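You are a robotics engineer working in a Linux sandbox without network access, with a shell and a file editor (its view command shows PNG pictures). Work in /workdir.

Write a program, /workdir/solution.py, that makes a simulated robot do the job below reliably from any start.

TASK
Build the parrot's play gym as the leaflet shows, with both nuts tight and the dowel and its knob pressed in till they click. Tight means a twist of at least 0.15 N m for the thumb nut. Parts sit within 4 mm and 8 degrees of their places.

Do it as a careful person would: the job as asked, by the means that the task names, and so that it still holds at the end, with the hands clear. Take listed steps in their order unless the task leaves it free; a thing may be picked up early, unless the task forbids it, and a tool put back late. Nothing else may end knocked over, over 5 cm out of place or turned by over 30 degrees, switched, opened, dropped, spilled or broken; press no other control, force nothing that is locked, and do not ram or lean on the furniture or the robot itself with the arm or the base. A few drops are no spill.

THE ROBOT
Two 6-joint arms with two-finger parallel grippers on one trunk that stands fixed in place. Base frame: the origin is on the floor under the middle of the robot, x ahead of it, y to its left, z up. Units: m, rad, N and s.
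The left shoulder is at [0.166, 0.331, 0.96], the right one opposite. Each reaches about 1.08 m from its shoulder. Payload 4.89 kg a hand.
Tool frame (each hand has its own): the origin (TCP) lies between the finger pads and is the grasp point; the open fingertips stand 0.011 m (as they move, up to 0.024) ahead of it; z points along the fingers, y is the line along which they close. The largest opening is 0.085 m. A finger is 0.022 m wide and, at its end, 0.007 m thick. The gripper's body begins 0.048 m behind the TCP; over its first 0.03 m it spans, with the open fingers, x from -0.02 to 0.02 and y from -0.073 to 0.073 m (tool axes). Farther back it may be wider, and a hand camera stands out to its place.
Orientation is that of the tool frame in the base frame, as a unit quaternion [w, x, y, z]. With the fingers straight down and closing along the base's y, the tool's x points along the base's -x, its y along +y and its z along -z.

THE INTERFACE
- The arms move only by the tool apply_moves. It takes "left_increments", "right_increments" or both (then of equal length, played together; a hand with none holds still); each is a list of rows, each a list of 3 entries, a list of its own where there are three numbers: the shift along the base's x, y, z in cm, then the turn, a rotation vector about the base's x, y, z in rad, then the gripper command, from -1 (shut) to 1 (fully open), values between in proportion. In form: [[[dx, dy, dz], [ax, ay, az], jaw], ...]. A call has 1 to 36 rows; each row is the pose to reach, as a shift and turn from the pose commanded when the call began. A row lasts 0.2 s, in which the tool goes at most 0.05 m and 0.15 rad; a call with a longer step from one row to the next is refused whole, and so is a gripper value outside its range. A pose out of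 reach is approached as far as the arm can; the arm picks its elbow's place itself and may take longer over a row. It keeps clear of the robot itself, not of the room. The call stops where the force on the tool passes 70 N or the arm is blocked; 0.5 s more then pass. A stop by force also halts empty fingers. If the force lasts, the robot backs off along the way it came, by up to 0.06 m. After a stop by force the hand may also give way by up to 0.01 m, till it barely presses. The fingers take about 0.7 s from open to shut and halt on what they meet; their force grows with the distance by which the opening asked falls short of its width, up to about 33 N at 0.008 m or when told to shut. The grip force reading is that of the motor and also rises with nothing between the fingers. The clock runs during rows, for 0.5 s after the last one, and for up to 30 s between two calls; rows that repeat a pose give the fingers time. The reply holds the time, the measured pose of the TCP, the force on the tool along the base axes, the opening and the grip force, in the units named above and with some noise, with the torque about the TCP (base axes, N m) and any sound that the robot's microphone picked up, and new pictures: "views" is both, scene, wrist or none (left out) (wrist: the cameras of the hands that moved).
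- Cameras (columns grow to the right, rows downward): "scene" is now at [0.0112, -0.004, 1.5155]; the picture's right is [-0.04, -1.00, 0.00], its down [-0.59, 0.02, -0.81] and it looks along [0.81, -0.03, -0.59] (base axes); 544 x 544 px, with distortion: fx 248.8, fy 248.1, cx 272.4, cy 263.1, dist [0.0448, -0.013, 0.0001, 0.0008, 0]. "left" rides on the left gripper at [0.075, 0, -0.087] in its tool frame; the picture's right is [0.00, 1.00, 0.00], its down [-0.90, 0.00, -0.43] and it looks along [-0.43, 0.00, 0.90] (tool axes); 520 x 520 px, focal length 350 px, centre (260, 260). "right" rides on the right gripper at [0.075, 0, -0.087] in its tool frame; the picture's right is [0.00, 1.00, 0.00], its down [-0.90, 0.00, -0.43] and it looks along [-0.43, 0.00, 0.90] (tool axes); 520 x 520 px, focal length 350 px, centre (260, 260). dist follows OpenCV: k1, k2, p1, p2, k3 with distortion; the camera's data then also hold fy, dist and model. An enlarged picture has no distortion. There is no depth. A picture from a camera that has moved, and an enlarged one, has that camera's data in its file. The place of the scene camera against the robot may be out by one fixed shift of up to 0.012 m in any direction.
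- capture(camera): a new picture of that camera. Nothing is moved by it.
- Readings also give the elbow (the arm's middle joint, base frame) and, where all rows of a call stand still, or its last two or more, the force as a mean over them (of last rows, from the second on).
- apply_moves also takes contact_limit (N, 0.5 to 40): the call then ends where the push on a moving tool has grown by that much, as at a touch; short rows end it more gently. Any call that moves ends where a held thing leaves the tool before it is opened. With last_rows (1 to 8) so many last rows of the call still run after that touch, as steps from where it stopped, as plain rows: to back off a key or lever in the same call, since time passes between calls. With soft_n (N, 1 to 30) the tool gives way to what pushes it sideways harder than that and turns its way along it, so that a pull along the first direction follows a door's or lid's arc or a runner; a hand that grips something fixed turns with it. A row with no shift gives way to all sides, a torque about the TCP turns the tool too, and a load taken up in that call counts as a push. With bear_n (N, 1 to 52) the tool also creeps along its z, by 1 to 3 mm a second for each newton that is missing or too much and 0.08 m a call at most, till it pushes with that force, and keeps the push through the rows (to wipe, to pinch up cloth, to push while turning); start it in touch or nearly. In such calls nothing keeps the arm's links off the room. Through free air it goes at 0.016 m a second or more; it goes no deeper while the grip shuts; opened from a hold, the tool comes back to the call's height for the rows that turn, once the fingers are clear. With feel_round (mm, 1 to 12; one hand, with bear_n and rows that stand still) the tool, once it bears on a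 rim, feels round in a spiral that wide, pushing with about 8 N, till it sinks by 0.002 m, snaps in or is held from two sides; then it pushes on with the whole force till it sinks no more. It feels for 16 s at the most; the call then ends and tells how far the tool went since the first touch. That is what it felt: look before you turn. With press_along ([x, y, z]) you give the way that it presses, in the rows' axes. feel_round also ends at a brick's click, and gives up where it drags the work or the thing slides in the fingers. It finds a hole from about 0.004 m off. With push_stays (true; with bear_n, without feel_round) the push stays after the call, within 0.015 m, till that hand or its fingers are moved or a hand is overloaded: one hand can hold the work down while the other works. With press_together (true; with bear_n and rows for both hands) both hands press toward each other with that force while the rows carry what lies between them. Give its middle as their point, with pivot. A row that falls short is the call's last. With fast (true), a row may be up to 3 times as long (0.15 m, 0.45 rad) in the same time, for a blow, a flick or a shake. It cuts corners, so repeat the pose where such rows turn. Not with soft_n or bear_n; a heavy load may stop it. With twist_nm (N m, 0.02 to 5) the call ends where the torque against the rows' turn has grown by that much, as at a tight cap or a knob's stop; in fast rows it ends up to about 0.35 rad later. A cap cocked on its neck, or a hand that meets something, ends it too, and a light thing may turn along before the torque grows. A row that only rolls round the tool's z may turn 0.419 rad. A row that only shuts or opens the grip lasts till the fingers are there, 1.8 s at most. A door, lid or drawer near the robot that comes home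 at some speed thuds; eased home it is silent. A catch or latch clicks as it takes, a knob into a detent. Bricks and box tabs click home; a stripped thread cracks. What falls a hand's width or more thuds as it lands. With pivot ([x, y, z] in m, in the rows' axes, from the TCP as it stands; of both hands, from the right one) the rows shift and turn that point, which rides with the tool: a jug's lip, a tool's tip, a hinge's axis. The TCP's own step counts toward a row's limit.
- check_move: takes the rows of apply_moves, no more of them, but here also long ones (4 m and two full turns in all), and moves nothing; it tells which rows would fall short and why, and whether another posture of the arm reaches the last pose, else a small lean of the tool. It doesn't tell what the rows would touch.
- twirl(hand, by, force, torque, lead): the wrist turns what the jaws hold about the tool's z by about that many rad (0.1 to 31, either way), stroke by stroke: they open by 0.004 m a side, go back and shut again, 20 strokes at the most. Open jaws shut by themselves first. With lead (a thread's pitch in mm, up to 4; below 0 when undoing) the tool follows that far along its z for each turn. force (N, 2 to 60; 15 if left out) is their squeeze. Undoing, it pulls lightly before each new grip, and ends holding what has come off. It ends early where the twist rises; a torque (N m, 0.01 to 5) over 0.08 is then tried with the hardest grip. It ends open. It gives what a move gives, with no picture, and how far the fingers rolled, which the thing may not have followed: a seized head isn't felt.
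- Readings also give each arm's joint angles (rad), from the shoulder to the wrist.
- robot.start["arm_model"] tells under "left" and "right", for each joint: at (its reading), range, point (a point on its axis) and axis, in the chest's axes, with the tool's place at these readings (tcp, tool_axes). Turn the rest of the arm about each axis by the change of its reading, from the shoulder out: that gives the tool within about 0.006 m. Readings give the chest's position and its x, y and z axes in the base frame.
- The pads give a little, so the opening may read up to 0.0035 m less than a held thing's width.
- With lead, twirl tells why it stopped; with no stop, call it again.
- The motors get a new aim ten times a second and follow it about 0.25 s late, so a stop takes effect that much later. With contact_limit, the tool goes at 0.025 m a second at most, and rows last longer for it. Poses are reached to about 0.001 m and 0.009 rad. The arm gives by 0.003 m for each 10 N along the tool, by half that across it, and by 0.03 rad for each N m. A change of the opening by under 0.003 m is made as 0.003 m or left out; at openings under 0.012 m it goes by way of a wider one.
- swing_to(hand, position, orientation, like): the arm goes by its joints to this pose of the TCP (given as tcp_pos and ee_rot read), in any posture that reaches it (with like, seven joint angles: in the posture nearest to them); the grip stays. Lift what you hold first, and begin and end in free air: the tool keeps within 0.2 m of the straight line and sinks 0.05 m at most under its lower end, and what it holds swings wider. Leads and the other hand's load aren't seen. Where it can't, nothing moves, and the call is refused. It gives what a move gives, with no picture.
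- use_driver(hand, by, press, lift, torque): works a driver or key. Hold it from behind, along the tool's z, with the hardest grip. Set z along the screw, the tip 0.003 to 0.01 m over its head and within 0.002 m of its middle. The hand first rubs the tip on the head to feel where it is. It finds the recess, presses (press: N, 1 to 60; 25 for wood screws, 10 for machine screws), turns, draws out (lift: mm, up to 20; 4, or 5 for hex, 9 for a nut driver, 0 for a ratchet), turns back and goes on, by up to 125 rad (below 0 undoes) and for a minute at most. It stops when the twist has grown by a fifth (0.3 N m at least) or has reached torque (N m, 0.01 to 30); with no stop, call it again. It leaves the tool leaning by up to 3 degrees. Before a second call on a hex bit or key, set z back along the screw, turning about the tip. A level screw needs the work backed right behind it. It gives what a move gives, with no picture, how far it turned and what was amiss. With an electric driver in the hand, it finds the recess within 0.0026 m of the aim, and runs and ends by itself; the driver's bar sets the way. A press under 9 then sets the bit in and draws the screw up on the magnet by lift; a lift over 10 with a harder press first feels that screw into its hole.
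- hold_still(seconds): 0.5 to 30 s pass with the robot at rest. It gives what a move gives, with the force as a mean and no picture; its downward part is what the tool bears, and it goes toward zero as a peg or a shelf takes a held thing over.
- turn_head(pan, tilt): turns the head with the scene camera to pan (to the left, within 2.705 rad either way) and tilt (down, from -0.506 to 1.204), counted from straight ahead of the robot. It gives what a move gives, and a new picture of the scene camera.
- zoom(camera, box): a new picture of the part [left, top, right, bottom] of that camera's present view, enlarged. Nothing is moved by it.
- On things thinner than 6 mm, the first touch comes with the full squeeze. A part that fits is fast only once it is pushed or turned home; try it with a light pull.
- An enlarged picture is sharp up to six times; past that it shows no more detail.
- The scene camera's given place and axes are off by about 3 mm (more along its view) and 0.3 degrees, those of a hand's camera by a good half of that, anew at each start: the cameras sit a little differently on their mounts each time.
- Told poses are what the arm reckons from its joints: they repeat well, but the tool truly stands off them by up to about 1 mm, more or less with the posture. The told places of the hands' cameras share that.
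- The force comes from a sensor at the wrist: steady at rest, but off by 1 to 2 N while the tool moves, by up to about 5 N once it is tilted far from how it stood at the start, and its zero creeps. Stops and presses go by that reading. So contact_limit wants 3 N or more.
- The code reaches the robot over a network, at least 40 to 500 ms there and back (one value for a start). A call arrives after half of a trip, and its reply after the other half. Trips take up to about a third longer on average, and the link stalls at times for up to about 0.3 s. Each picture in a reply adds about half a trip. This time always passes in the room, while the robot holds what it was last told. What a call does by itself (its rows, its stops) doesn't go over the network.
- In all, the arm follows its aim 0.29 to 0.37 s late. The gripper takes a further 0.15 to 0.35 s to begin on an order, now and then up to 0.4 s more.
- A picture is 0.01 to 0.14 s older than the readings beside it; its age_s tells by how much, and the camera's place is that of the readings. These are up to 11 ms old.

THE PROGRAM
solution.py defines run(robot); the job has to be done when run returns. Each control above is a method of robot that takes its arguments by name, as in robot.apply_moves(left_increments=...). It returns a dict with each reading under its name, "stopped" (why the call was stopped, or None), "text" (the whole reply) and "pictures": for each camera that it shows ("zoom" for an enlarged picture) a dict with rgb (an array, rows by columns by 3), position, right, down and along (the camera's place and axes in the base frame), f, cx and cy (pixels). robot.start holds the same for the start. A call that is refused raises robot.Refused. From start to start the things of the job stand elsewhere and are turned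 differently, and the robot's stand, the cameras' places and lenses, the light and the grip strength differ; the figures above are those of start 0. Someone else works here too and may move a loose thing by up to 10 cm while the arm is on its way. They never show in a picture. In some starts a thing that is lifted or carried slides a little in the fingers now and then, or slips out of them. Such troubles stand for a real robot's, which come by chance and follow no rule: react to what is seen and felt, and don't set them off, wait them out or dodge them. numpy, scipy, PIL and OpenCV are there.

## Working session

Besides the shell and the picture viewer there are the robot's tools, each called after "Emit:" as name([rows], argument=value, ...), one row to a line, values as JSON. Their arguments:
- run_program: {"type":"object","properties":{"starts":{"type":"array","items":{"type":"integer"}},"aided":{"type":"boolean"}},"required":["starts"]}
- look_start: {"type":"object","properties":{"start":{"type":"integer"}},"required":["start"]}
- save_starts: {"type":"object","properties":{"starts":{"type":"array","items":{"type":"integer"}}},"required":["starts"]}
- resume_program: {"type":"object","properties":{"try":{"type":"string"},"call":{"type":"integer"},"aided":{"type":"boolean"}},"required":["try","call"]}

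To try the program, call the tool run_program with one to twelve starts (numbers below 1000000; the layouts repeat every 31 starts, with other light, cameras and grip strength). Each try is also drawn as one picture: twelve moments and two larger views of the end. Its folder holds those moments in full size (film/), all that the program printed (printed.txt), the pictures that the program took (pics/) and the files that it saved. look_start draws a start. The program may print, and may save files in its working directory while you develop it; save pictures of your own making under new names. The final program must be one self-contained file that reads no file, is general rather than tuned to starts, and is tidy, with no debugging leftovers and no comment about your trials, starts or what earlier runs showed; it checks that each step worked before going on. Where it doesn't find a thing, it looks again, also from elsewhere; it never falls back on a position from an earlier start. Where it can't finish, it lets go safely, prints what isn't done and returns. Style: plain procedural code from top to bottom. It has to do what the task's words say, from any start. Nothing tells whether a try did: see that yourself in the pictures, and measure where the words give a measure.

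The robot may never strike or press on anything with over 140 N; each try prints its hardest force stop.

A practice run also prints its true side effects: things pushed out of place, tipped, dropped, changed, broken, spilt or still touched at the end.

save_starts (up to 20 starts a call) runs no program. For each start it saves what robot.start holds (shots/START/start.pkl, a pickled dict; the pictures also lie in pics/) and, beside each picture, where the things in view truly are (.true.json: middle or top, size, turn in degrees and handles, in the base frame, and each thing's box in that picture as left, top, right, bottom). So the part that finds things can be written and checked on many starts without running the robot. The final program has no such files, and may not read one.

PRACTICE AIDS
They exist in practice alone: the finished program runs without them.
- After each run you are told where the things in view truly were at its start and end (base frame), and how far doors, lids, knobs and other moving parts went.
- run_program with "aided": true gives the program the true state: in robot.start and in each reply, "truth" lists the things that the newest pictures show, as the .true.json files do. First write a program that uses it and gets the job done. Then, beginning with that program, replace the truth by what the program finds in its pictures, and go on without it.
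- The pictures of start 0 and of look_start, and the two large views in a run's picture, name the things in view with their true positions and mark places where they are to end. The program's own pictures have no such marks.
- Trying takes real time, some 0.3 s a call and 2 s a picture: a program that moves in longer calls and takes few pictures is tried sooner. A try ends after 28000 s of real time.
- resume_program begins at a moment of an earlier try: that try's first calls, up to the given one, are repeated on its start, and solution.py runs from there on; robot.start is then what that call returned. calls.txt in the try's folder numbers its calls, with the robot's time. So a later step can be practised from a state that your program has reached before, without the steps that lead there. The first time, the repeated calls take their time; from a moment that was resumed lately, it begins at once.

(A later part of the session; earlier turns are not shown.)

```bash
cd /workdir && wc -l src/* dev/*.py && cat src/00_head.py src/10_geometry.py src/20_parts.py src/25_kit.py
```

```text
    41 src/00_head.py
   169 src/10_geometry.py
    92 src/20_parts.py
    59 src/25_kit.py
   180 src/30_vision.py
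   274 src/40_motion.py
   168 src/50_finding.py
   182 src/60_survey.py
   214 src/70_planning.py
   159 src/75_looking.py
   115 src/80_handling.py
   123 src/85_fitting.py
    43 src/90_job.py
     8 dev/build.py
    16 dev/col1.py
    40 dev/col2.py
    21 dev/d1.py
    56 dev/dry.py
    24 dev/dry2.py
    33 dev/ev_hand.py
    34 dev/ev_survey.py
    16 dev/fing.py
     9 dev/g1.py
    15 dev/g2.py
    94 dev/geofit.py
    48 dev/geofit2.py
     9 dev/head.py
    80 dev/lib0.py
    16 dev/m1.py
    10 dev/m2.py
    16 dev/mont.py
    19 dev/pic.py
    25 dev/rec.py
    32 dev/replay.py
    44 dev/t_nut.py
     9 dev/t_steps.py
    10 dev/t_survey.py
    10 dev/t_x.py
    17 dev/tint.py
    89 dev/trace.py
     7 dev/truth.py
     9 dev/wall.py
    25 dev/x.py
  2660 total
"""Builds the parrot's play gym as its leaflet shows.

Every part has a shape model that is fitted to the edges in the pictures: to find it, to see how it
sits in the fingers, and to check it once it is built in. Grips and routes are chosen by reach and
by clearance from everything that has been seen.
"""
import functools
import itertools

import cv2
import numpy as np
from scipy.spatial import ConvexHull
from scipy.spatial.transform import Rotation

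MM = 0.001
FULL_OPENING = 0.085
FINGER_GAP = 0.009                   # how much wider than a part the fingers open for it
LEAST_ROOM, AMPLE_ROOM = 0.0012, 0.007
HOVER = 0.008                        # how far a part hovers over its first touch while it is lined up
LIFT_OFF = 0.02
SLIDE = 0.02                         # how far a part may have slid down in the fingers unnoticed
AWKWARD = 8.0                        # the cost of a grip from which laying the part down first may pay
NUT_TWIST = 0.25                     # N m, well over the 0.15 that counts as tight
HANDS = ("left", "right")
CAMERAS = HANDS + ("scene",)
MAX_STRETCH = 0.806                  # shoulder to wrist; the arm is straight at 0.817
LINK_RADIUS = 0.055
TABLE_GUESS = 0.74                   # the table's height until the hands' cameras have measured it
FOUND = 0.45                         # the likeness from which a thing counts as seen
X, Y, Z = np.eye(3)
MOVES = np.eye(6)                    # shifts along x, y, z, then turns about them
FLAT_MOVES = MOVES[[0, 1, 5]]

JOB = {}                             # the robot, its newest readings and its calibration
THINGS = {}                          # what is known of each thing, by name


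class Mishap(Exception):
    """A step went wrong in a way that looking and trying again may mend."""


# ---------------------------------------------------------------- poses and solids

def in_mm(length):
    return int(round(float(length) / MM))


def unit(v):
    v = np.asarray(v, float)
    return v / np.maximum(np.linalg.norm(v, axis=-1, keepdims=True), 1e-12)


def pose(xyz=(0, 0, 0), turn=(0, 0, 0)):
    """A 4x4 pose from a place and a rotation vector."""
    T = np.eye(4)
    T[:3, :3] = Rotation.from_rotvec(turn).as_matrix()
    T[:3, 3] = xyz
    return T


def frame(x, y, z, origin):
    return np.vstack([np.c_[x, y, z, origin], [0, 0, 0, 1]])


def spin(axis, degrees):
    return pose(turn=np.radians(degrees) * np.asarray(axis, float))


def inverse(T):
    out = np.eye(4)
    out[:3, :3] = T[:3, :3].T
    out[:3, 3] = -T[:3, :3].T @ T[:3, 3]
    return out


def apply(T, points):
    return np.asarray(points, float) @ T[:3, :3].T + T[:3, 3]


def shifted(T, shift):
    return pose(shift) @ T


def turned(T, turn, about):
    """The pose T turned by a rotation vector about a point."""
    return pose(about, turn) @ pose(-np.asarray(about)) @ T


def turn_between(A, B):
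    return Rotation.from_matrix(B[:3, :3] @ A[:3, :3].T).as_rotvec()


def heading(T):
    return np.degrees(np.arctan2(T[1, 0], T[0, 0]))


def lean(T):
    return np.degrees(np.arccos(np.clip(T[2, 2], -1, 1)))


def box(x, y, z):
    return np.array(list(itertools.product(x, y, z)), float)


def lathe(profile, sides=32):
    """Corners of a round solid about z, from (radius, height) pairs."""
    a = np.arange(sides) * 2 * np.pi / sides
    return np.vstack([np.c_[r * np.cos(a), r * np.sin(a), np.full(sides, z)] for r, z in profile])


def rod_y(radius, y):
    return lathe([(radius, y[0]), (radius, y[1])])[:, [0, 2, 1]]


def slab(outline, span, order):
    """Corners of a flat outline drawn out over a span; order maps (a, b, span) to x, y, z."""
    return np.array([(a, b, c) for a, b in outline for c in span], float)[:, order]


def rounded(x, y, z, radius):
    """A box whose edges are rounded, as its core and the radius."""
    return box(*[(lo + radius, hi - radius) for lo, hi in (x, y, z)]), radius


def along(a, b, spacing):
    count = max(1, int(round(np.linalg.norm(b - a) / spacing)))
    return a + (b - a) * ((np.arange(count) + 0.5) / count)[:, None]


def mouth(outline, z, chamfer, up=1):
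    """Edge samples of a hole's mouth with this outline (anticlockwise, mm) in a face at height z."""
    rows, top = [], np.array([0, 0, up], float)
    ring = np.c_[outline, np.full(len(outline), z)]
    for a, b in zip(ring, np.roll(ring, -1, 0)):
        inward = np.cross([0, 0, 1], unit(b - a))
        slope = unit(top + inward)
        for p in along(a, b, 2.5):
            rows.append([*(p - chamfer * top), *unit(b - a), *slope, *slope, 0, 0, -1])
            rows.append([*(p - chamfer * inward), *unit(b - a), *top, *slope, 1, 0, -1])
    return rows


def circle(x, y, radius, sides=24):
    return lathe([(radius / np.cos(np.pi / sides), 0)], sides)[:, :2] + [x, y]


def oblong(x, y, dx, dy):
    return np.array([(x - dx, y - dy), (x + dx, y - dy), (x + dx, y + dy), (x - dx, y + dy)])


def depth_outside(shape, points):
    """For each point and each convex piece: how far the point lies outside (below 0: inside)."""
    return np.maximum.reduceat(points @ shape["planes"][:, :3].T + shape["planes"][:, 3],
                               shape["starts"], axis=1)


def make_shape(pieces, marks=(), spacing=2.5, mesh=5.0):
    """A shape made of convex pieces (corners in mm): its planes, edge samples and skin points."""
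    planes, starts, rows, skin, corners = [], [], list(marks), [], []
    for index, piece in enumerate(pieces):
        points, radius = piece if isinstance(piece, tuple) else (piece, 0.0)
        hull = ConvexHull(points)
        faces = hull.equations
        starts.append(sum(map(len, planes)))
        planes.append(np.unique(faces.round(5), axis=0) - [0, 0, 0, radius])
        corners.append(points + radius * np.sign(points - points.mean(0)))
        for f, triangle in enumerate(hull.simplices):
            a, b, c = corners[-1][triangle]
            steps = int(max(np.linalg.norm([b - a, c - a, c - b], axis=1)) / mesh) + 1
            i, j = np.triu_indices(steps + 1)
            skin.append(a + np.outer(i, b - a) / steps + np.outer(j - i, c - a) / steps)
            for k, g in enumerate(hull.neighbors[f]):
                bend = faces[f, :3] @ faces[g, :3]
                if g > f and bend < 0.99999:
                    a, b = points[np.delete(triangle, k)]
                    rows += [[*p, *unit(b - a), *faces[f, :3], *faces[g, :3], bend > 0.6, radius, index]
                             for p in along(a, b, spacing)]
    rows, skin = np.array(rows, float), np.vstack(skin)
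    skin = skin[np.unique(np.round(skin / (0.6 * mesh)), axis=0, return_index=True)[1]]
    shape = dict(planes=np.vstack(planes) * [1, 1, 1, MM], starts=np.array(starts),
                 corners=[c * MM for c in corners])
    owner = rows[:, 14].astype(int)
    buried = depth_outside(shape, (rows[:, :3] + rows[:, 13:14] * (rows[:, 6:9] + rows[:, 9:12])) * MM) < 0.2 * MM
    buried[np.arange(len(rows)), owner] = False
    rows = rows[~buried.any(1) | (owner < 0)]
    cloud = np.vstack(shape["corners"])
    middle, skin = (cloud.min(0) + cloud.max(0)) / 2, np.vstack([skin * MM, cloud])
    shape.update(points=rows[:, :3] * MM, tangent=rows[:, 3:6], face_a=rows[:, 6:9], face_b=rows[:, 9:12],
                 smooth=rows[:, 12] > 0, radius=rows[:, 13] * MM, owner=rows[:, 14].astype(int),
                 skin=skin, cores=np.array([c.mean(0) for c in shape["corners"]])[depth_outside(shape, skin).argmin(1)],
                 cloud=cloud, middle=middle, low=cloud.min(0), high=cloud.max(0),
                 size=np.linalg.norm(cloud - middle, axis=1).max())
    return shape


def hidden(shape, points, eye, owner=None, grow=0.0):
    """Which points the shape hides from the eye (all in the shape's own frame)."""
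    normals = shape["planes"][:, :3]
    height = points @ normals.T + shape["planes"][:, 3] - grow
    rate = (eye - points) @ normals.T
    rate[np.abs(rate) < 1e-12] = 1e-12
    cross = -height / rate
    enter = np.maximum.reduceat(np.where(rate < 0, cross, 0.0), shape["starts"], axis=1)
    leave = np.minimum.reduceat(np.where(rate > 0, cross, 1.0), shape["starts"], axis=1)
    blocked = np.maximum(enter, 0) < np.minimum(leave, 1)
    if owner is not None:
        blocked[(owner[:, None] == np.arange(blocked.shape[1])) | (owner[:, None] == -1) & (leave < 0.03)] = False
    return blocked.any(1)


# ---------------------------------------------------------------- the kit and the hand (mm)
# A part's frame has z up as it is built in, x towards the back of the gym and y to its left.

POST_HOLES = [(68, 135), (68, -135)]
LADDER_SLOTS = [(-27, 108), (-27, 42)]
DOWEL_HOLE = (-40, -38)
CUP_HOLES = [(6, -118), (-62, -118)]
BASE_TOP = 25
NOTCHES = [(-48 + 32 * k, 27 + 26 * k) for k in range(4)]
RACK_PLACES = {"right post": (-35, 68), "left post": (40, 68), "left ladder side": (0, 12),
               "right ladder side": (0, -42), "dowel": (0, -84)}
RACK_TOP = 21


def base_shape():
    arc = np.radians(np.arange(0, 91, 15))
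    rim = [(sx * (84 + 16 * np.cos(a)), sy * (144 + 16 * np.sin(a))) for sx in (1, -1) for sy in (1, -1) for a in arc]
    holes = ([oblong(x, y, 8.15, 8.15) for x, y in POST_HOLES] + [oblong(x, y, 40.25, 6.25) for x, y in LADDER_SLOTS]
             + [circle(*DOWEL_HOLE, 5.15)] + [circle(x, y, 22.5, 48) for x, y in CUP_HOLES])
    return make_shape([slab(rim, (0, BASE_TOP), [0, 1, 2])],
                      [row for hole in holes for row in mouth(hole, BASE_TOP, 1.4)], mesh=8)


def side_shape():
    pieces = [box((-40, 40), (-6, 6), (-12, 0))]
    for x, z in NOTCHES:
        pieces.append(box((x - 16, x + 16), (-6, 6), (0, z)))
        for s in (1, -1):
            tooth = [(x + s * a, z + b) for a, b in ((16, 0), (7.4, 0), (7.4, 11), (9.4, 13), (16, 13))]
            pieces.append(slab(tooth, (-6, 6), [0, 2, 1]))
    return make_shape(pieces)


def bored(piece, height):
    ring = circle(0, 0, 5.5)
    return make_shape([piece], mouth(ring, height, 1.3) + mouth(ring, 0, 1.3, -1), spacing=2)


@functools.lru_cache(maxsize=None)
def shapes():
    ends = (1, -1)
    bolt_holes = [row for s in ends for z, up in ((18, 1), (0, -1))
                  for row in mouth(circle(0, 135 * s, 3.8, 16), z, 0.05, up)]
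    return {
        "base": base_shape(),
        "rack": make_shape([box((-75, 75), (-100, 100), (0, RACK_TOP))], mesh=8),
        "post": make_shape([rounded((-11, 11), (-11, 11), (0, 150), 1.8), box((-8, 8), (-8, 8), (-16, 0)),
                            lathe([(2.9, 150), (2.9, 175), (1.9, 176)], 16)]),
        "perch": make_shape([rod_y(9, (-118, 118)) + [0, 0, 9]]
                            + [box((-12, 12), (118 * s, 152 * s), (0, 18)) for s in ends], bolt_holes),
        "nut": make_shape([lathe([(8, 0), (8, 5)]), lathe([(14, 5), (14, 16.2), (13.2, 17)])],
                          mouth(circle(0, 0, 3.3, 16), 17, 1.3) + mouth(circle(0, 0, 3.3, 16), 0, 1.3, -1)),
        "side": side_shape(),
        "rung": make_shape([rod_y(7, (-40.5, 40.5))]
                           + [rounded((-9.5, 9.5), sorted((40.5 * s, 56.5 * s)), (-9.5, 9.5), 3) for s in ends],
                           spacing=1.7),
        "dowel": make_shape([lathe([(11, 1), (11, 6.5)]), lathe([(5, 6.5), (5, 117), (3, 119)], 24),
                             lathe([(3.5, -15), (5, -13.5), (5, 1)], 24)],
                            mouth(circle(0, 0, 3)[::-1], 119, 0) + mouth(circle(0, 0, 5)[::-1], 117, 0)),
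        "block": bored(box((-15.9, 15.9), (-15.9, 15.9), (0, 18)), 18),
        "hexagon": bored(lathe([(19.8, 0), (19.8, 18)], 6)[:, [1, 0, 2]], 18),
        "wheel": bored(lathe([(18.2, 0), (19, 0.8), (19, 15.2), (18.2, 16)], 48), 16),
        "knob": make_shape([lathe([(12, 0), (12, 18), (9, 24), (4, 26)])], mouth(circle(0, 0, 5), 0, 1.3, -1), 2),
        "cup": make_shape([lathe([(21.4, 0), (21.9, 0.5), (21.9, 12)], 48), lathe([(21.9, 12), (25, 36)], 48)]),
    }


def reach_of_tips(opening):
    """How far (m) the fingertips stand ahead of the TCP at this opening."""
    return np.sqrt(0.0575 ** 2 - (0.037 - (FULL_OPENING - opening) / 2) ** 2) - 0.033


@functools.lru_cache(maxsize=None)
def hand_shapes(opening_mm, with_camera=True):
    """The two pads, and the rest of the hand with its camera, in the tool frame."""
    y, z = opening_mm / 2, reach_of_tips(opening_mm * MM) / MM
    pads, body = [], []
    for s in (1, -1):
        pads.append(box((-11, 11), (s * y, s * (y + 7)), (z - 37.5, z)))
        body.append(box((-9, 9), (s * (y + 7), s * (y + 13.5)), (z - 40, z - 6)))
        elbow = (60 + 0.17 * opening_mm, -66 - 0.22 * opening_mm)
        lower = slab([(y + 1, z - 38), (y + 14, z - 38), (y + 30, z - 42), (y + 34, z - 50)], (-14, 14), [2, 0, 1])
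        upper = slab([(min(y + 1, 7), -78), (y + 1, z - 50), (36, -92), elbow, (elbow[0] - 8, elbow[1] - 8),
                      (y + 34, z - 50)], (-19.5, 19.5), [2, 0, 1])
        body.append(np.vstack([lower, upper]) * [1, s, 1])
    camera = apply(spin([0, 1, 0], -25.5), box((-14, 14), (-16, 16), (-12, 12))) + [80, 0, -98]
    body += [slab([(-20, -47), (20, -47), (-41, -82), (41, -82), (-37, -101), (37, -101)], (-13, 13), [2, 0, 1]),
             lathe([(38, -100), (38, -150)], 12), box((-55, -30), (-20, 20), (-118, -83)), camera,
             slab([(36, -114), (36, -126), (72, -111), (68, -100)], (-7, 7), [0, 2, 1])]
    return make_shape(pads, spacing=50, mesh=5), make_shape(body if with_camera else body[:-2], spacing=50, mesh=10)


def kind(turns, pinches=(), lying=(), area=600, tinted=0.7):
    """What a kind of part has besides its shape.

    turns: how many turns about z leave it the same; pinches: (point, closing axis, width, extra cost);
    lying: the ways it can rest other than upright, each with the turn that repeats it;
    area: what it covers from above (mm2); tinted: the share of it that shows its colour."""
    return dict(turns=np.array([spin(Z, 360 * k / turns) for k in range(turns)]), pinches=pinches,
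                rests=[(np.eye(4), 0 if turns == ROUND else 360 / turns), *lying], area=area, tinted=tinted)


def bar_pinches(places, rolls, z, width):
    return [((0, y, z), np.array([np.cos(roll), 0, s * np.sin(roll)]), width, abs(y) / 80 + roll)
            for y in places for roll in np.radians(rolls) for s in ((1, -1) if roll else (1,))]


ROUND = 24
ON_SIDE, ON_EDGE, UPSIDE_DOWN = (spin(Y, 90), 360), (spin(Y, 90), 180), (spin(X, 180), 0)
KINDS = {
    "base": kind(1, area=64000),
    "rack": kind(1, area=30000),
    "post": kind(4, [((0, 0, z), Y, 22, z / 300) for z in (60, 80, 100, 120, 138)], [ON_SIDE], 3000),
    "perch": kind(2, bar_pinches((0, -60, 60), (0, 7, 13, 22, 32), 9, 18), [ON_SIDE], 5500),
    "nut": kind(ROUND, [((0, 0, 10), Y, 28, 0)], [UPSIDE_DOWN, ON_SIDE], tinted=0.4),
    "side": kind(1, [((x, 0, z), s * Y, 12, abs(x) / 100) for s in (1, -1)
                     for x, z in ((48, 95), (16, 70), (0, 45), (-16, 43), (32, 80))],
                 [(spin(X, 90), 360), (spin(X, -90), 360)], 1500),
    "rung": kind(2, bar_pinches((0,), (0, 7, 13), 0, 14), area=1800),
    "dowel": kind(ROUND, [((0, 0, z), Y, 10, z / 12) for z in (15, 22, 35, 55, 80)], [(spin(Y, 93), 360)], 900),
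    "block": kind(4, [((0, 0, 9), Y, 31.8, 0)], [ON_EDGE], 1000),
    "hexagon": kind(6, [((0, 0, 9), X, 34.3, 0), ((0, 0, 9), Y, 39.6, 3)], [ON_EDGE], 1000),
    "wheel": kind(ROUND, [((0, 0, 9), Y, 38, 0)], [ON_EDGE], 1000),
    "knob": kind(ROUND, [((0, 0, 9), Y, 24, 0)], [ON_SIDE], 450),
    "cup": kind(ROUND, [((0, 0, 35), Y, 49.8, 0)], [UPSIDE_DOWN, (spin(Y, 85), 360)], 1900, 0.25),
}
STOPS = {"nut": 5.5, "dowel": 8, "knob": 8}      # how far over its seat a part stops before it is turned or pressed


def leaflet_steps():
    """The parts in the leaflet's order.

    Each has a name, kind, colour, seat over the base's top (mm), the parts that it goes onto,
    and how far (mm) it slides from the first touch to its seat."""
    posts, sides = ("left post", "right post"), ("left ladder side", "right ladder side")
    slot_x, slot_y = np.mean(LADDER_SLOTS, 0)
    stack = (("blue", "block", 6.5), ("orange", "wheel", 24.5), ("purple", "hexagon", 40.5), ("yellow", "wheel", 58.5),
             ("red", "block", 74.5), ("green", "knob", 105))
    return [
        *[(name, "post", "wood", (*hole, 0), (), 16) for name, hole in zip(posts[::-1], POST_HOLES[::-1])],
        ("perch", "perch", "wood", (POST_HOLES[0][0], 0, 150), posts, 26),
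        *[(f"{side} nut", "nut", "white", (*hole, 168), (post,), 8) for side, hole, post in zip(HANDS, POST_HOLES, posts)],
        *[(name, "side", "wood", (*slot, 0), (), 12) for name, slot in zip(sides, LADDER_SLOTS)],
        *[(f"{colour} rung", "rung", colour, (slot_x + x, slot_y, z + 7), sides, 20)
          for colour, (x, z) in zip(("red", "yellow", "green", "blue"), NOTCHES)],
        ("dowel", "dowel", "wood", (*DOWEL_HOLE, 0), (), 15),
        *[(f"{colour} {piece}", piece, colour, (*DOWEL_HOLE, z), ("dowel",), 119 - z) for colour, piece, z in stack],
        *[(f"{row} cup", "cup", "steel", (*hole, -6), (), 6) for row, hole in zip(("back", "front"), CUP_HOLES)],
    ]
```

```bash
cd /workdir && cat src/30_vision.py src/40_motion.py
```

```text
# ---------------------------------------------------------------- fitting shapes to pictures

def project(view, points):
    """Pixels and depths of points."""
    p = (np.asarray(points, float) - view["T"][:3, 3]) @ view["T"][:3, :3]
    depth = np.maximum(p[..., 2], 1e-3)
    return p[..., :2] / depth[..., None] * view["f"] + view["centre"], depth


def on_level(view, pixels, z):
    """Where the rays through these pixels meet the level z."""
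    xy = (np.asarray(pixels, float) - view["centre"]) / view["f"]
    rays = np.concatenate([xy, np.ones_like(xy[..., :1])], -1) @ view["T"][:3, :3].T
    return view["T"][:3, 3] + rays * ((z - view["T"][2, 3]) / np.minimum(rays[..., 2], -1e-3))[..., None]


def in_sight(view, points, others, margin=4):
    """Which points lie in the picture with none of the other solids before them."""
    pixels, _ = project(view, points)
    height, width = view["rgb"].shape[:2]
    seen = ((pixels > margin) & (pixels < [width - margin, height - margin])).all(1)
    eye = view["T"][:3, 3]
    for shape, T, grow in list(others) + view["before"]:
        middle = apply(T, shape["middle"])
        ray = points - eye
        share = np.clip(ray @ (middle - eye) / (ray * ray).sum(1), 0, 1)
        near = seen & (np.linalg.norm(eye + share[:, None] * ray - middle, axis=1) < shape["size"] + grow)
        if near.any():
            back = inverse(T)
            seen[near] = ~hidden(shape, apply(back, points[near]), apply(back, eye), grow=grow)
    return seen


def outline(shape, T, view, others=()):
    """The shape's edges as the view should show them: points, pixels, normals, and which are its rim."""
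    eye = apply(inverse(T), view["T"][:3, 3])
    to_eye = unit(eye - shape["points"])
    front_a, front_b = [(shape[face] * to_eye).sum(1) for face in ("face_a", "face_b")]
    rim = (front_a > 0) != (front_b > 0)
    keep = rim | (~shape["smooth"] & (np.minimum(front_a, front_b) > 0.12) & (shape["radius"] == 0))
    across = unit(np.cross(shape["tangent"], to_eye))
    across *= np.where((across * (shape["face_a"] + shape["face_b"])).sum(1) < 0, -1, 1)[:, None]
    keep &= np.abs((shape["tangent"] * to_eye).sum(1)) < 0.97
    points = (shape["points"] + shape["radius"][:, None] * across)[keep]
    clear = ~hidden(shape, points, eye, shape["owner"][keep], -0.1 * MM)
    points = apply(T, points)
    clear &= in_sight(view, points, others)
    points = points[clear]
    pixels, depth = project(view, points)
    run = unit(project(view, points + 1e-4 * shape["tangent"][keep][clear] @ T[:3, :3].T)[0] - pixels)
    return dict(points=points, pixels=pixels, normals=run[:, ::-1] * [1, -1], scale=view["f"] / depth,
                rim=(rim & (shape["owner"] >= 0))[keep][clear])


def contrast(change, colour):
    """A change of colour as it counts for an edge: shade counts less than hue."""
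    level = np.linalg.norm(colour, axis=-1, keepdims=True) + 1e-3
    shade = (change * colour).sum(-1, keepdims=True) * colour / level ** 2
    return (0.5 * shade + 1.6 * (change - shade)) / (level + 40)


def blurred(view, sigma):
    key = ("blur", max(0.7, round(sigma * 2) / 2))
    if key not in view:
        view[key] = cv2.GaussianBlur(view["rgb"].astype(np.float32), (0, 0), key[1])
    return view[key], key[1]


def edge_offsets(view, edges, reach):
    """For each edge sample: how far along its normal (m) the picture's edge lies, and how sure that is."""
    if not len(edges["points"]):
        return np.zeros(0), np.zeros(0)
    scale = np.median(edges["scale"])
    image, sigma = blurred(view, min(0.2 * reach * scale, 2.5))
    half = max(reach * scale, 2.0)
    steps = np.arange(-int(half * 2) - 3, int(half * 2) + 4) * 0.5
    line = edges["pixels"][:, None] + steps[None, :, None] * edges["normals"][:, None]
    side = (edges["normals"][:, ::-1] * [1, -1])[:, None] * max(1.0, 0.6 * MM * scale)
    profile = sum(cv2.remap(image, (line + k * side).astype(np.float32), None, cv2.INTER_LINEAR,
                            borderMode=cv2.BORDER_REPLICATE) for k in (-1, 0, 1)) / 3
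    colour = profile.mean(1, keepdims=True)
    strength = np.linalg.norm(contrast(profile[:, 4:] - profile[:, :-4], colour), axis=2) * np.hypot(sigma, 1.3)
    left, mid, right = strength[:, :-2], strength[:, 1:-1], strength[:, 2:]
    steps = steps[3:-3]
    worth = np.where((mid >= left) & (mid > right), mid, 0) * np.exp(-0.5 * (steps / half) ** 2)
    rows, best = np.arange(len(worth)), worth.argmax(1)
    a, b, c = left[rows, best], mid[rows, best], right[rows, best]
    offset = steps[best] + 0.25 * (a - c) / np.minimum(a - 2 * b + c, -1e-9)
    sure = np.clip((worth[rows, best] - 0.015) / 0.05, 0, 1)
    return np.where(sure > 0, offset, 0) / edges["scale"], sure


def pixel_rates(view, points, moves, about):
    """How the points' pixels run with each move (a shift and a turn about a point)."""
    start = project(view, points)[0]
    return np.stack([project(view, points + 1e-5 * (move[:3] + np.cross(move[3:], points - about)))[0] - start
                     for move in moves], -1) / 1e-5


def moved(T, moves, amounts, about):
    total = amounts @ moves
    return shifted(turned(T, total[3:], about), total[:3])


def edge_rates(view, edges, moves, about):
    """How far each edge sample runs along its normal with each move."""
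    return np.einsum("ni,nik->nk", edges["normals"] / edges["scale"][:, None],
                     pixel_rates(view, edges["points"], moves, about))


def edge_terms(view, edges, reach):
    """The offsets of the picture's edges within a reach (mm), their weights and their slack."""
    offsets, sure = edge_offsets(view, edges, reach * MM)
    return offsets, sure * np.where(edges["rim"], 1, 0.7), np.maximum(0.35 * reach * MM, 0.7 / edges["scale"])


def robust_step(rates, offsets, sure, slack, trust, amounts):
    """The step that best explains the offsets, strays counting little; and which of them it explains."""
    step = np.zeros(len(trust))
    for _ in range(6):
        weight = sure / (1 + ((offsets - rates @ step) / slack) ** 2) ** 2 / (0.8 * MM) ** 2
        step = np.linalg.solve(rates.T @ (weight[:, None] * rates) + np.diag(trust ** -2.0),
                               rates.T @ (weight * offsets) - amounts / trust ** 2)
    return step, (sure > 0.2) & (np.abs(offsets - rates @ step) < np.maximum(0.5 * MM, 1.5 * slack))


def refine(shape, T, views, moves, others=(), trust=None, reaches=(2.0, 1.2, 0.7, 0.5)):
    """Slide the shape along the moves till its edges lie on the pictures'.

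    trust gives, for each move, how far (m or rad) the first pose is expected to be out.
    Returns the pose, the share of its edges that were found, and how many were looked for."""
    about, amounts, start = apply(T, shape["middle"]), np.zeros(len(moves)), T
    trust = np.full(len(moves), 0.2) if trust is None else np.asarray(trust)
    for reach in reaches:
        outlines = [(view, outline(shape, T, view, others)) for view in views]
        if sum(len(edges["points"]) for _, edges in outlines) < 8:
            return T, 0.0, 0
        terms = [(edge_rates(view, edges, moves, about), *edge_terms(view, edges, reach)) for view, edges in outlines]
        step, hits = robust_step(*map(np.concatenate, zip(*terms)), trust, amounts)
        amounts += step
        T = moved(start, moves, amounts, about)
    return T, hits.mean(), len(hits)


def edge_maps(view, sigma):
    """How strongly each pixel looks like an edge, for eight directions."""
    key = ("edges", max(1.0, round(sigma * 2) / 2))
    if key not in view:
        image, fine = blurred(view, 0.5 * key[1])
        gx, gy = [contrast(cv2.Sobel(image, -1, k, 1 - k) / 4, image) * np.hypot(fine, 1.3) for k in (1, 0)]
        xx, xy, yy = (gx * gx).sum(2), (gx * gy).sum(2), (gy * gy).sum(2)
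        angles = np.arange(8) * np.pi / 8
        power = [np.sqrt(np.abs(np.cos(a) ** 2 * xx + np.sin(2 * a) * xy + np.sin(a) ** 2 * yy)) for a in angles]
        view[key] = np.array([cv2.GaussianBlur(np.clip((power[k] - 1.5 * power[k - 4]) / 0.09, 0, 1)
                                               .astype(np.float32), (0, 0), 0.6 * key[1]) for k in range(8)])
    return view[key]


def search(shape, guesses, view, moves, spans, step, others=(), keep=3):
    """The best poses among the guesses, each tried on a grid of moves (spans and step in m)."""
    levers = [1.0 if np.any(move[:3]) else shape["size"] for move in moves]
    axes = [np.arange(-np.ceil(s / step), np.ceil(s / step) + 1) * step / l for s, l in zip(spans, levers)]
    grid = np.stack(np.meshgrid(*axes, indexing="ij"), -1).reshape(-1, len(moves))
    results = []
    for T in guesses:
        edges = outline(shape, T, view, others)
        if len(edges["points"]) < 8:
            continue
        few = np.linspace(0, len(edges["points"]) - 1, min(len(edges["points"]), 160)).astype(int)
        about = apply(T, shape["middle"])
        maps = edge_maps(view, step * view["f"] / project(view, about)[1])
        rates = pixel_rates(view, edges["points"][few], moves, about).astype(np.float32)
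        spots = (edges["pixels"][few, :, None] + 0.5 + rates @ grid.T.astype(np.float32)).astype(int)
        way = np.round(np.arctan2(*edges["normals"][few].T[::-1]) * 8 / np.pi).astype(int) % 8
        score = maps[way[:, None], spots[:, 1].clip(0, maps.shape[1] - 1),
                     spots[:, 0].clip(0, maps.shape[2] - 1)].sum(0) / (len(few) + 10)
        results.append((score.max(), moved(T, moves, grid[score.argmax()], about)))
    return [T for _, T in sorted(results, key=lambda r: -r[0])[:keep]]


# ---------------------------------------------------------------- the arms

def call(action, **arguments):
    reply = getattr(JOB["robot"], action)(**arguments)
    if "left_tcp_pos" in reply:
        JOB["reading"] = reply
    JOB["clicked"] |= any(sound in str(reply.get("heard")) for sound in ("click", "snap"))
    return reply


def other(hand):
    return HANDS[hand == "left"]


def reading(hand, what):
    return np.array(JOB["reading"][f"{hand}_{what}"], float)


def tool(hand):
    w, x, y, z = reading(hand, "ee_rot")
    return pose(reading(hand, "tcp_pos"), Rotation.from_quat([x, y, z, w]).as_rotvec())


def pointing(xyz, yaw=0.0, pitch=0.0):
    """A tool pose with the fingers down, tipped forward by pitch and swung left by yaw (degrees)."""
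    return pose(xyz) @ spin(Z, yaw) @ spin(Y, 180 - pitch)


PARKED = {"left": pointing((0.42, 0.55, 1.12)), "right": pointing((0.42, -0.55, 1.12))}


def wrist_frame(hand, place, fingers):
    """For tool places and finger directions: the wrist's middle, the arm's plane and its fifth axis."""
    side = 1 if hand == "left" else -1
    wrist = place - 0.242 * fingers
    dx, dy = wrist[..., 0] - 0.06, wrist[..., 1] - 0.42 * side
    angle = np.arctan2(dy, dx) + side * np.arcsin(np.minimum(0.134 / np.hypot(dx, dy), 1))
    across = np.stack([-np.sin(angle), np.cos(angle), 0 * angle], -1)
    return wrist, across, unit(np.cross(fingers, across))


def posture(hand, T):
    """How the arm stands at tool poses T: its stretch, its last joint and where its links lie."""
    side = 1 if hand == "left" else -1
    fingers, back = T[..., :3, 2], -T[..., :3, 0]
    wrist, across, fifth = wrist_frame(hand, T[..., :3, 3], fingers)
    shoulder, knuckle = np.array([0.06, 0.42 * side, 0.96]), wrist - 0.1 * fifth
    span = knuckle + 0.134 * side * across - shoulder
    stretch = np.linalg.norm(span, axis=-1)
    roll = np.arctan2((np.cross(fifth, back) * fingers).sum(-1), (fifth * back).sum(-1))
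    on_span = (stretch ** 2 + 0.425 ** 2 - 0.392 ** 2) / (2 * stretch)
    elbow = (shoulder + unit(span) * on_span[..., None]
             + unit(np.cross(span, across)) * np.sqrt(np.maximum(0.425 ** 2 - on_span ** 2, 0))[..., None])
    forearm = unit(shoulder + span - elbow)
    fit = ((stretch > 0.24) & (np.abs((fingers * across).sum(-1)) < 0.88) & (np.abs(roll) < 2.97)
           & ((forearm * fifth).sum(-1) > -0.75) & ((forearm * fingers).sum(-1) > -0.6))
    return dict(stretch=np.where(fit, stretch, 9.0), roll=roll,
                chain=[wrist + 0.09 * fingers, wrist, knuckle, shoulder + span, elbow])


def in_reach(hand, T):
    return posture(hand, T)["stretch"] < MAX_STRETCH


def rolled(hand, place, fingers, roll):
    """The tool pose with this place, finger direction and angle of the last joint."""
    fifth = wrist_frame(hand, place, fingers)[2]
    x = -(fifth * np.cos(roll) + np.cross(fingers, fifth) * np.sin(roll))
    return frame(x, np.cross(fingers, x), fingers, place)


def gap_between(A, B):
    """The distance between two poses, in rows."""
    return max(np.linalg.norm(A[:3, 3] - B[:3, 3]) / 0.04, np.linalg.norm(turn_between(A, B)) / 0.13)


def line(A, B, step=0.04):
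    """Poses on the straight way from A to B, A left out."""
    shift, turn = B[:3, 3] - A[:3, 3], turn_between(A, B)
    count = int(max(np.linalg.norm(shift) / step, gap_between(A, B))) + 1
    return [shifted(turned(A, turn * k / count, A[:3, 3]), shift * k / count) for k in range(1, count + 1)]


def sweep(hand, A, B):
    """Poses from A to B, A left out, with the last joint turning evenly and so within its range."""
    rolls = [posture(hand, T)["roll"] for T in (A, B)]
    count = int(max(gap_between(A, B), abs(rolls[1] - rolls[0]) / 0.13)) + 1
    while True:
        poses = [rolled(hand, A[:3, 3] * (1 - t) + B[:3, 3] * t, unit(A[:3, 2] * (1 - t) + B[:3, 2] * t),
                        rolls[0] * (1 - t) + rolls[1] * t) for t in np.arange(1, count + 1) / count]
        worst = max(map(gap_between, [A] + poses, poses))
        if worst < 1.1 or count > 150:
            return poses
        count = int(count * worst) + 1


def held_by(hand):
    return next((name for name, thing in THINGS.items() if thing["hand"] == hand), None)


def check_hold(hand, stopped=None):
    """Bring the held thing's pose up to date; if it has left the fingers, say so."""
    name = held_by(hand)
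    if name is None:
        return
    thing = THINGS[name]
    thing["T"] = tool(hand) @ thing["in_hand"]
    if reading(hand, "opening") < 0.45 * thing["width"] or "left the tool" in (stopped or ""):
        thing.update(hand=None, last=thing["T"], T=None, fell=True)
        JOB["jaw"][hand] = 0.0
        raise Mishap(f"the {name} has slipped out of the fingers")


def play(hand, poses, **options):
    """Run through tool poses; returns why the arm stopped early, or None."""
    jaw = float(np.clip(2 * JOB["jaw"][hand] / FULL_OPENING - 1, -1, 1))
    for first in range(0, len(poses), 35):
        aim, part = JOB["aim"][hand], poses[first:first + 35]
        rows = [[(100 * (T[:3, 3] - aim[:3, 3])).tolist(), turn_between(aim, T).tolist(), jaw] for T in part]
        reply = call("apply_moves", **{hand + "_increments": rows}, **options)
        JOB["aim"][hand] = tool(hand) if reply["stopped"] else part[-1]
        check_hold(hand, reply["stopped"])
        if reply["stopped"]:
            return reply["stopped"]
    return None


def glide(hand, poses):
    """Run through poses in free air and come to rest at the last."""
    JOB["aim"][hand] = tool(hand)
    stopped = play(hand, poses + poses[-1:])
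    if stopped:
        raise Mishap(f"the {hand} arm was stopped: {stopped}")
    JOB["free force"][hand] = reading(hand, "wrist_force")[2]


def go_straight(hand, T, step=0.02):
    glide(hand, line(tool(hand), T, step))


def set_jaw(hand, opening):
    JOB["jaw"][hand] = opening
    play(hand, [JOB["aim"][hand]])


# ---------------------------------------------------------------- clearance and routes

def solids(skip=()):
    """All that stands about, as (shape, pose, margin)."""
    return [(thing["shape"], thing["T"], 0.0) for name, thing in THINGS.items()
            if thing["T"] is not None and thing["hand"] is None and name not in skip]


def settle(name, T):
    """Give a thing its new pose; what stands on it goes along."""
    change = T @ inverse(THINGS[name]["T"])
    for thing in THINGS.values():
        if thing["on"] == name and thing["T"] is not None:
            thing["T"] = change @ thing["T"]
    THINGS[name]["T"] = T


def near_depth(shape, T, points, limit):
    """How far the nearest of the points lies outside the shape, up to a limit."""
    points = (points - T[:3, 3]) @ T[:3, :3]
    points = points[((points > shape["low"] - limit) & (points < shape["high"] + limit)).all(1)]
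    return min(limit, depth_outside(shape, points).min()) if len(points) else limit


def room(shape, T, others, limit):
    """The shape's clearance from the other solids, up to a limit."""
    skin, middle = apply(T, shape["skin"]), apply(T, shape["middle"])
    low, high = skin.min(0) - limit, skin.max(0) + limit
    for solid, U, _ in others:
        if np.linalg.norm(apply(U, solid["middle"]) - middle) < shape["size"] + solid["size"] + limit:
            cloud = apply(U, solid["cloud"])
            if (cloud.max(0) > low).all() and (cloud.min(0) < high).all():
                limit = near_depth(solid, U, skin, limit)
                if limit > 0:
                    limit = near_depth(shape, T, apply(U, solid["skin"]), limit)
                if limit <= 0:
                    break
    return limit


def link_balls(hand, T):
    chain = posture(hand, T)["chain"]
    return np.vstack([np.linspace(a, b, 8 if b is chain[-1] else 3) for a, b in zip(chain, chain[1:])])


def hand_room(hand, T, opening, others, limit=0.02, load=None):
    """The clearance of the arm, the hand and its load (shape, pose in the hand) at the tool pose T."""
    balls = link_balls(hand, T)
    other_arm = np.vstack([link_balls(other(hand), PARKED[other(hand)]), PARKED[other(hand)][:3, 3]])
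    limit = min(limit, balls[:, 2].min() - LINK_RADIUS - JOB["table"],
                balls[:, 1].min() - LINK_RADIUS - JOB["right end"],
                np.linalg.norm(balls[:, None] - other_arm, axis=2).min() - 3 * LINK_RADIUS)
    for shape, U, _ in others:
        if np.linalg.norm(balls - apply(U, shape["middle"]), axis=1).min() < shape["size"] + LINK_RADIUS + limit:
            limit = near_depth(shape, U, balls, limit + LINK_RADIUS) - LINK_RADIUS
    pads, body = hand_shapes(in_mm(opening))
    for shape, U in [(pads, T), (body, T)] + ([(load[0], T @ load[1])] if load else []):
        if limit > 0:
            limit = room(shape, U, others, limit)
    return min(limit, apply(T, body["cloud"])[:, 2].min() - JOB["table"] + 2 * MM)


def drawn_in(hand, T):
    """The pose T, drawn towards the shoulder as far as its reach asks."""
    towards = unit([0.06 - T[0, 3], (0.42 if hand == "left" else -0.42) - T[1, 3], 0])
    for distance in np.arange(0, 0.3, 0.01):
        if posture(hand, shifted(T, towards * distance))["stretch"] < MAX_STRETCH - 0.01:
            return shifted(T, towards * distance)
    return T


def route(hand, goal):
    """Poses that lead to the goal clear of all that is known, or None."""
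    start, others, name = tool(hand), solids(), held_by(hand)
    load = (THINGS[name]["shape"], THINGS[name]["in_hand"]) if name else None
    opening = float(reading(hand, "opening"))

    def spare(T, limit):
        floor = [apply(T @ U, shape["cloud"])[:, 2].min() - JOB["table"]
                 for shape, U in [(hand_shapes(0)[0], np.eye(4))] + ([load] if load else [])]
        return min(hand_room(hand, T, opening, others, limit, load), *floor)

    ends = [(T[:3, 3], spare(T, 0.02) - 1.5 * MM) for T in (start, goal)]
    most = max(MAX_STRETCH + 0.005, posture(hand, start)["stretch"] + 0.002)

    def clear(poses):
        if posture(hand, np.array(poses))["stretch"].max() > most:
            return False
        dense = [T for A, B in zip([start] + poses, poses) for T in line(A, B, 0.015)]
        for k in np.argsort(np.arange(len(dense)) * 0.618 % 1):
            need = min(0.016, *[own + 0.1 * np.linalg.norm(dense[k][:3, 3] - end) for end, own in ends])
            if spare(dense[k], 0.017) < need:
                return False
        return True

    def raised(T, z):
        return drawn_in(hand, shifted(T, Z * max(0.0, z - T[2, 3])))

    lowest = min(start[2, 3], goal[2, 3])
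    plans = [[]] + [[raised(start, z), raised(goal, z)] for z in np.arange(lowest + 0.02, 1.22, 0.03)]
    luck = np.random.default_rng(0)
    for _ in range(80):
        a, b = [raised(shifted(T, luck.uniform([-0.12, -0.08, 0], [0.02, 0.08, 0])), T[2, 3] + luck.uniform(0, 0.25))
                for T in (start, goal)]
        middle = pointing((a[:3, 3] + b[:3, 3]) / 2 + luck.uniform([-0.2, -0.1, 0], [0, 0.1, 0.1]), 0, 20)
        plans.append([a, drawn_in(hand, middle), b] if luck.random() < 0.4 else [a, b])
    for plan in plans:
        stops = [start] + plan + [goal]
        poses = [T for A, B in zip(stops, stops[1:]) if gap_between(A, B) > 1e-3 or B is goal
                 for T in sweep(hand, A, B)]
        if clear(poses):
            return poses
    return None


def travel(hand, goal):
    if goal is not PARKED[hand]:
        park(other(hand))
    poses = route(hand, goal)
    if poses is None:
        raise Mishap(f"the {hand} arm finds no clear way")
    glide(hand, poses)


def park(hand):
    if gap_between(tool(hand), PARKED[hand]) > 0.5:
        travel(hand, PARKED[hand])
```

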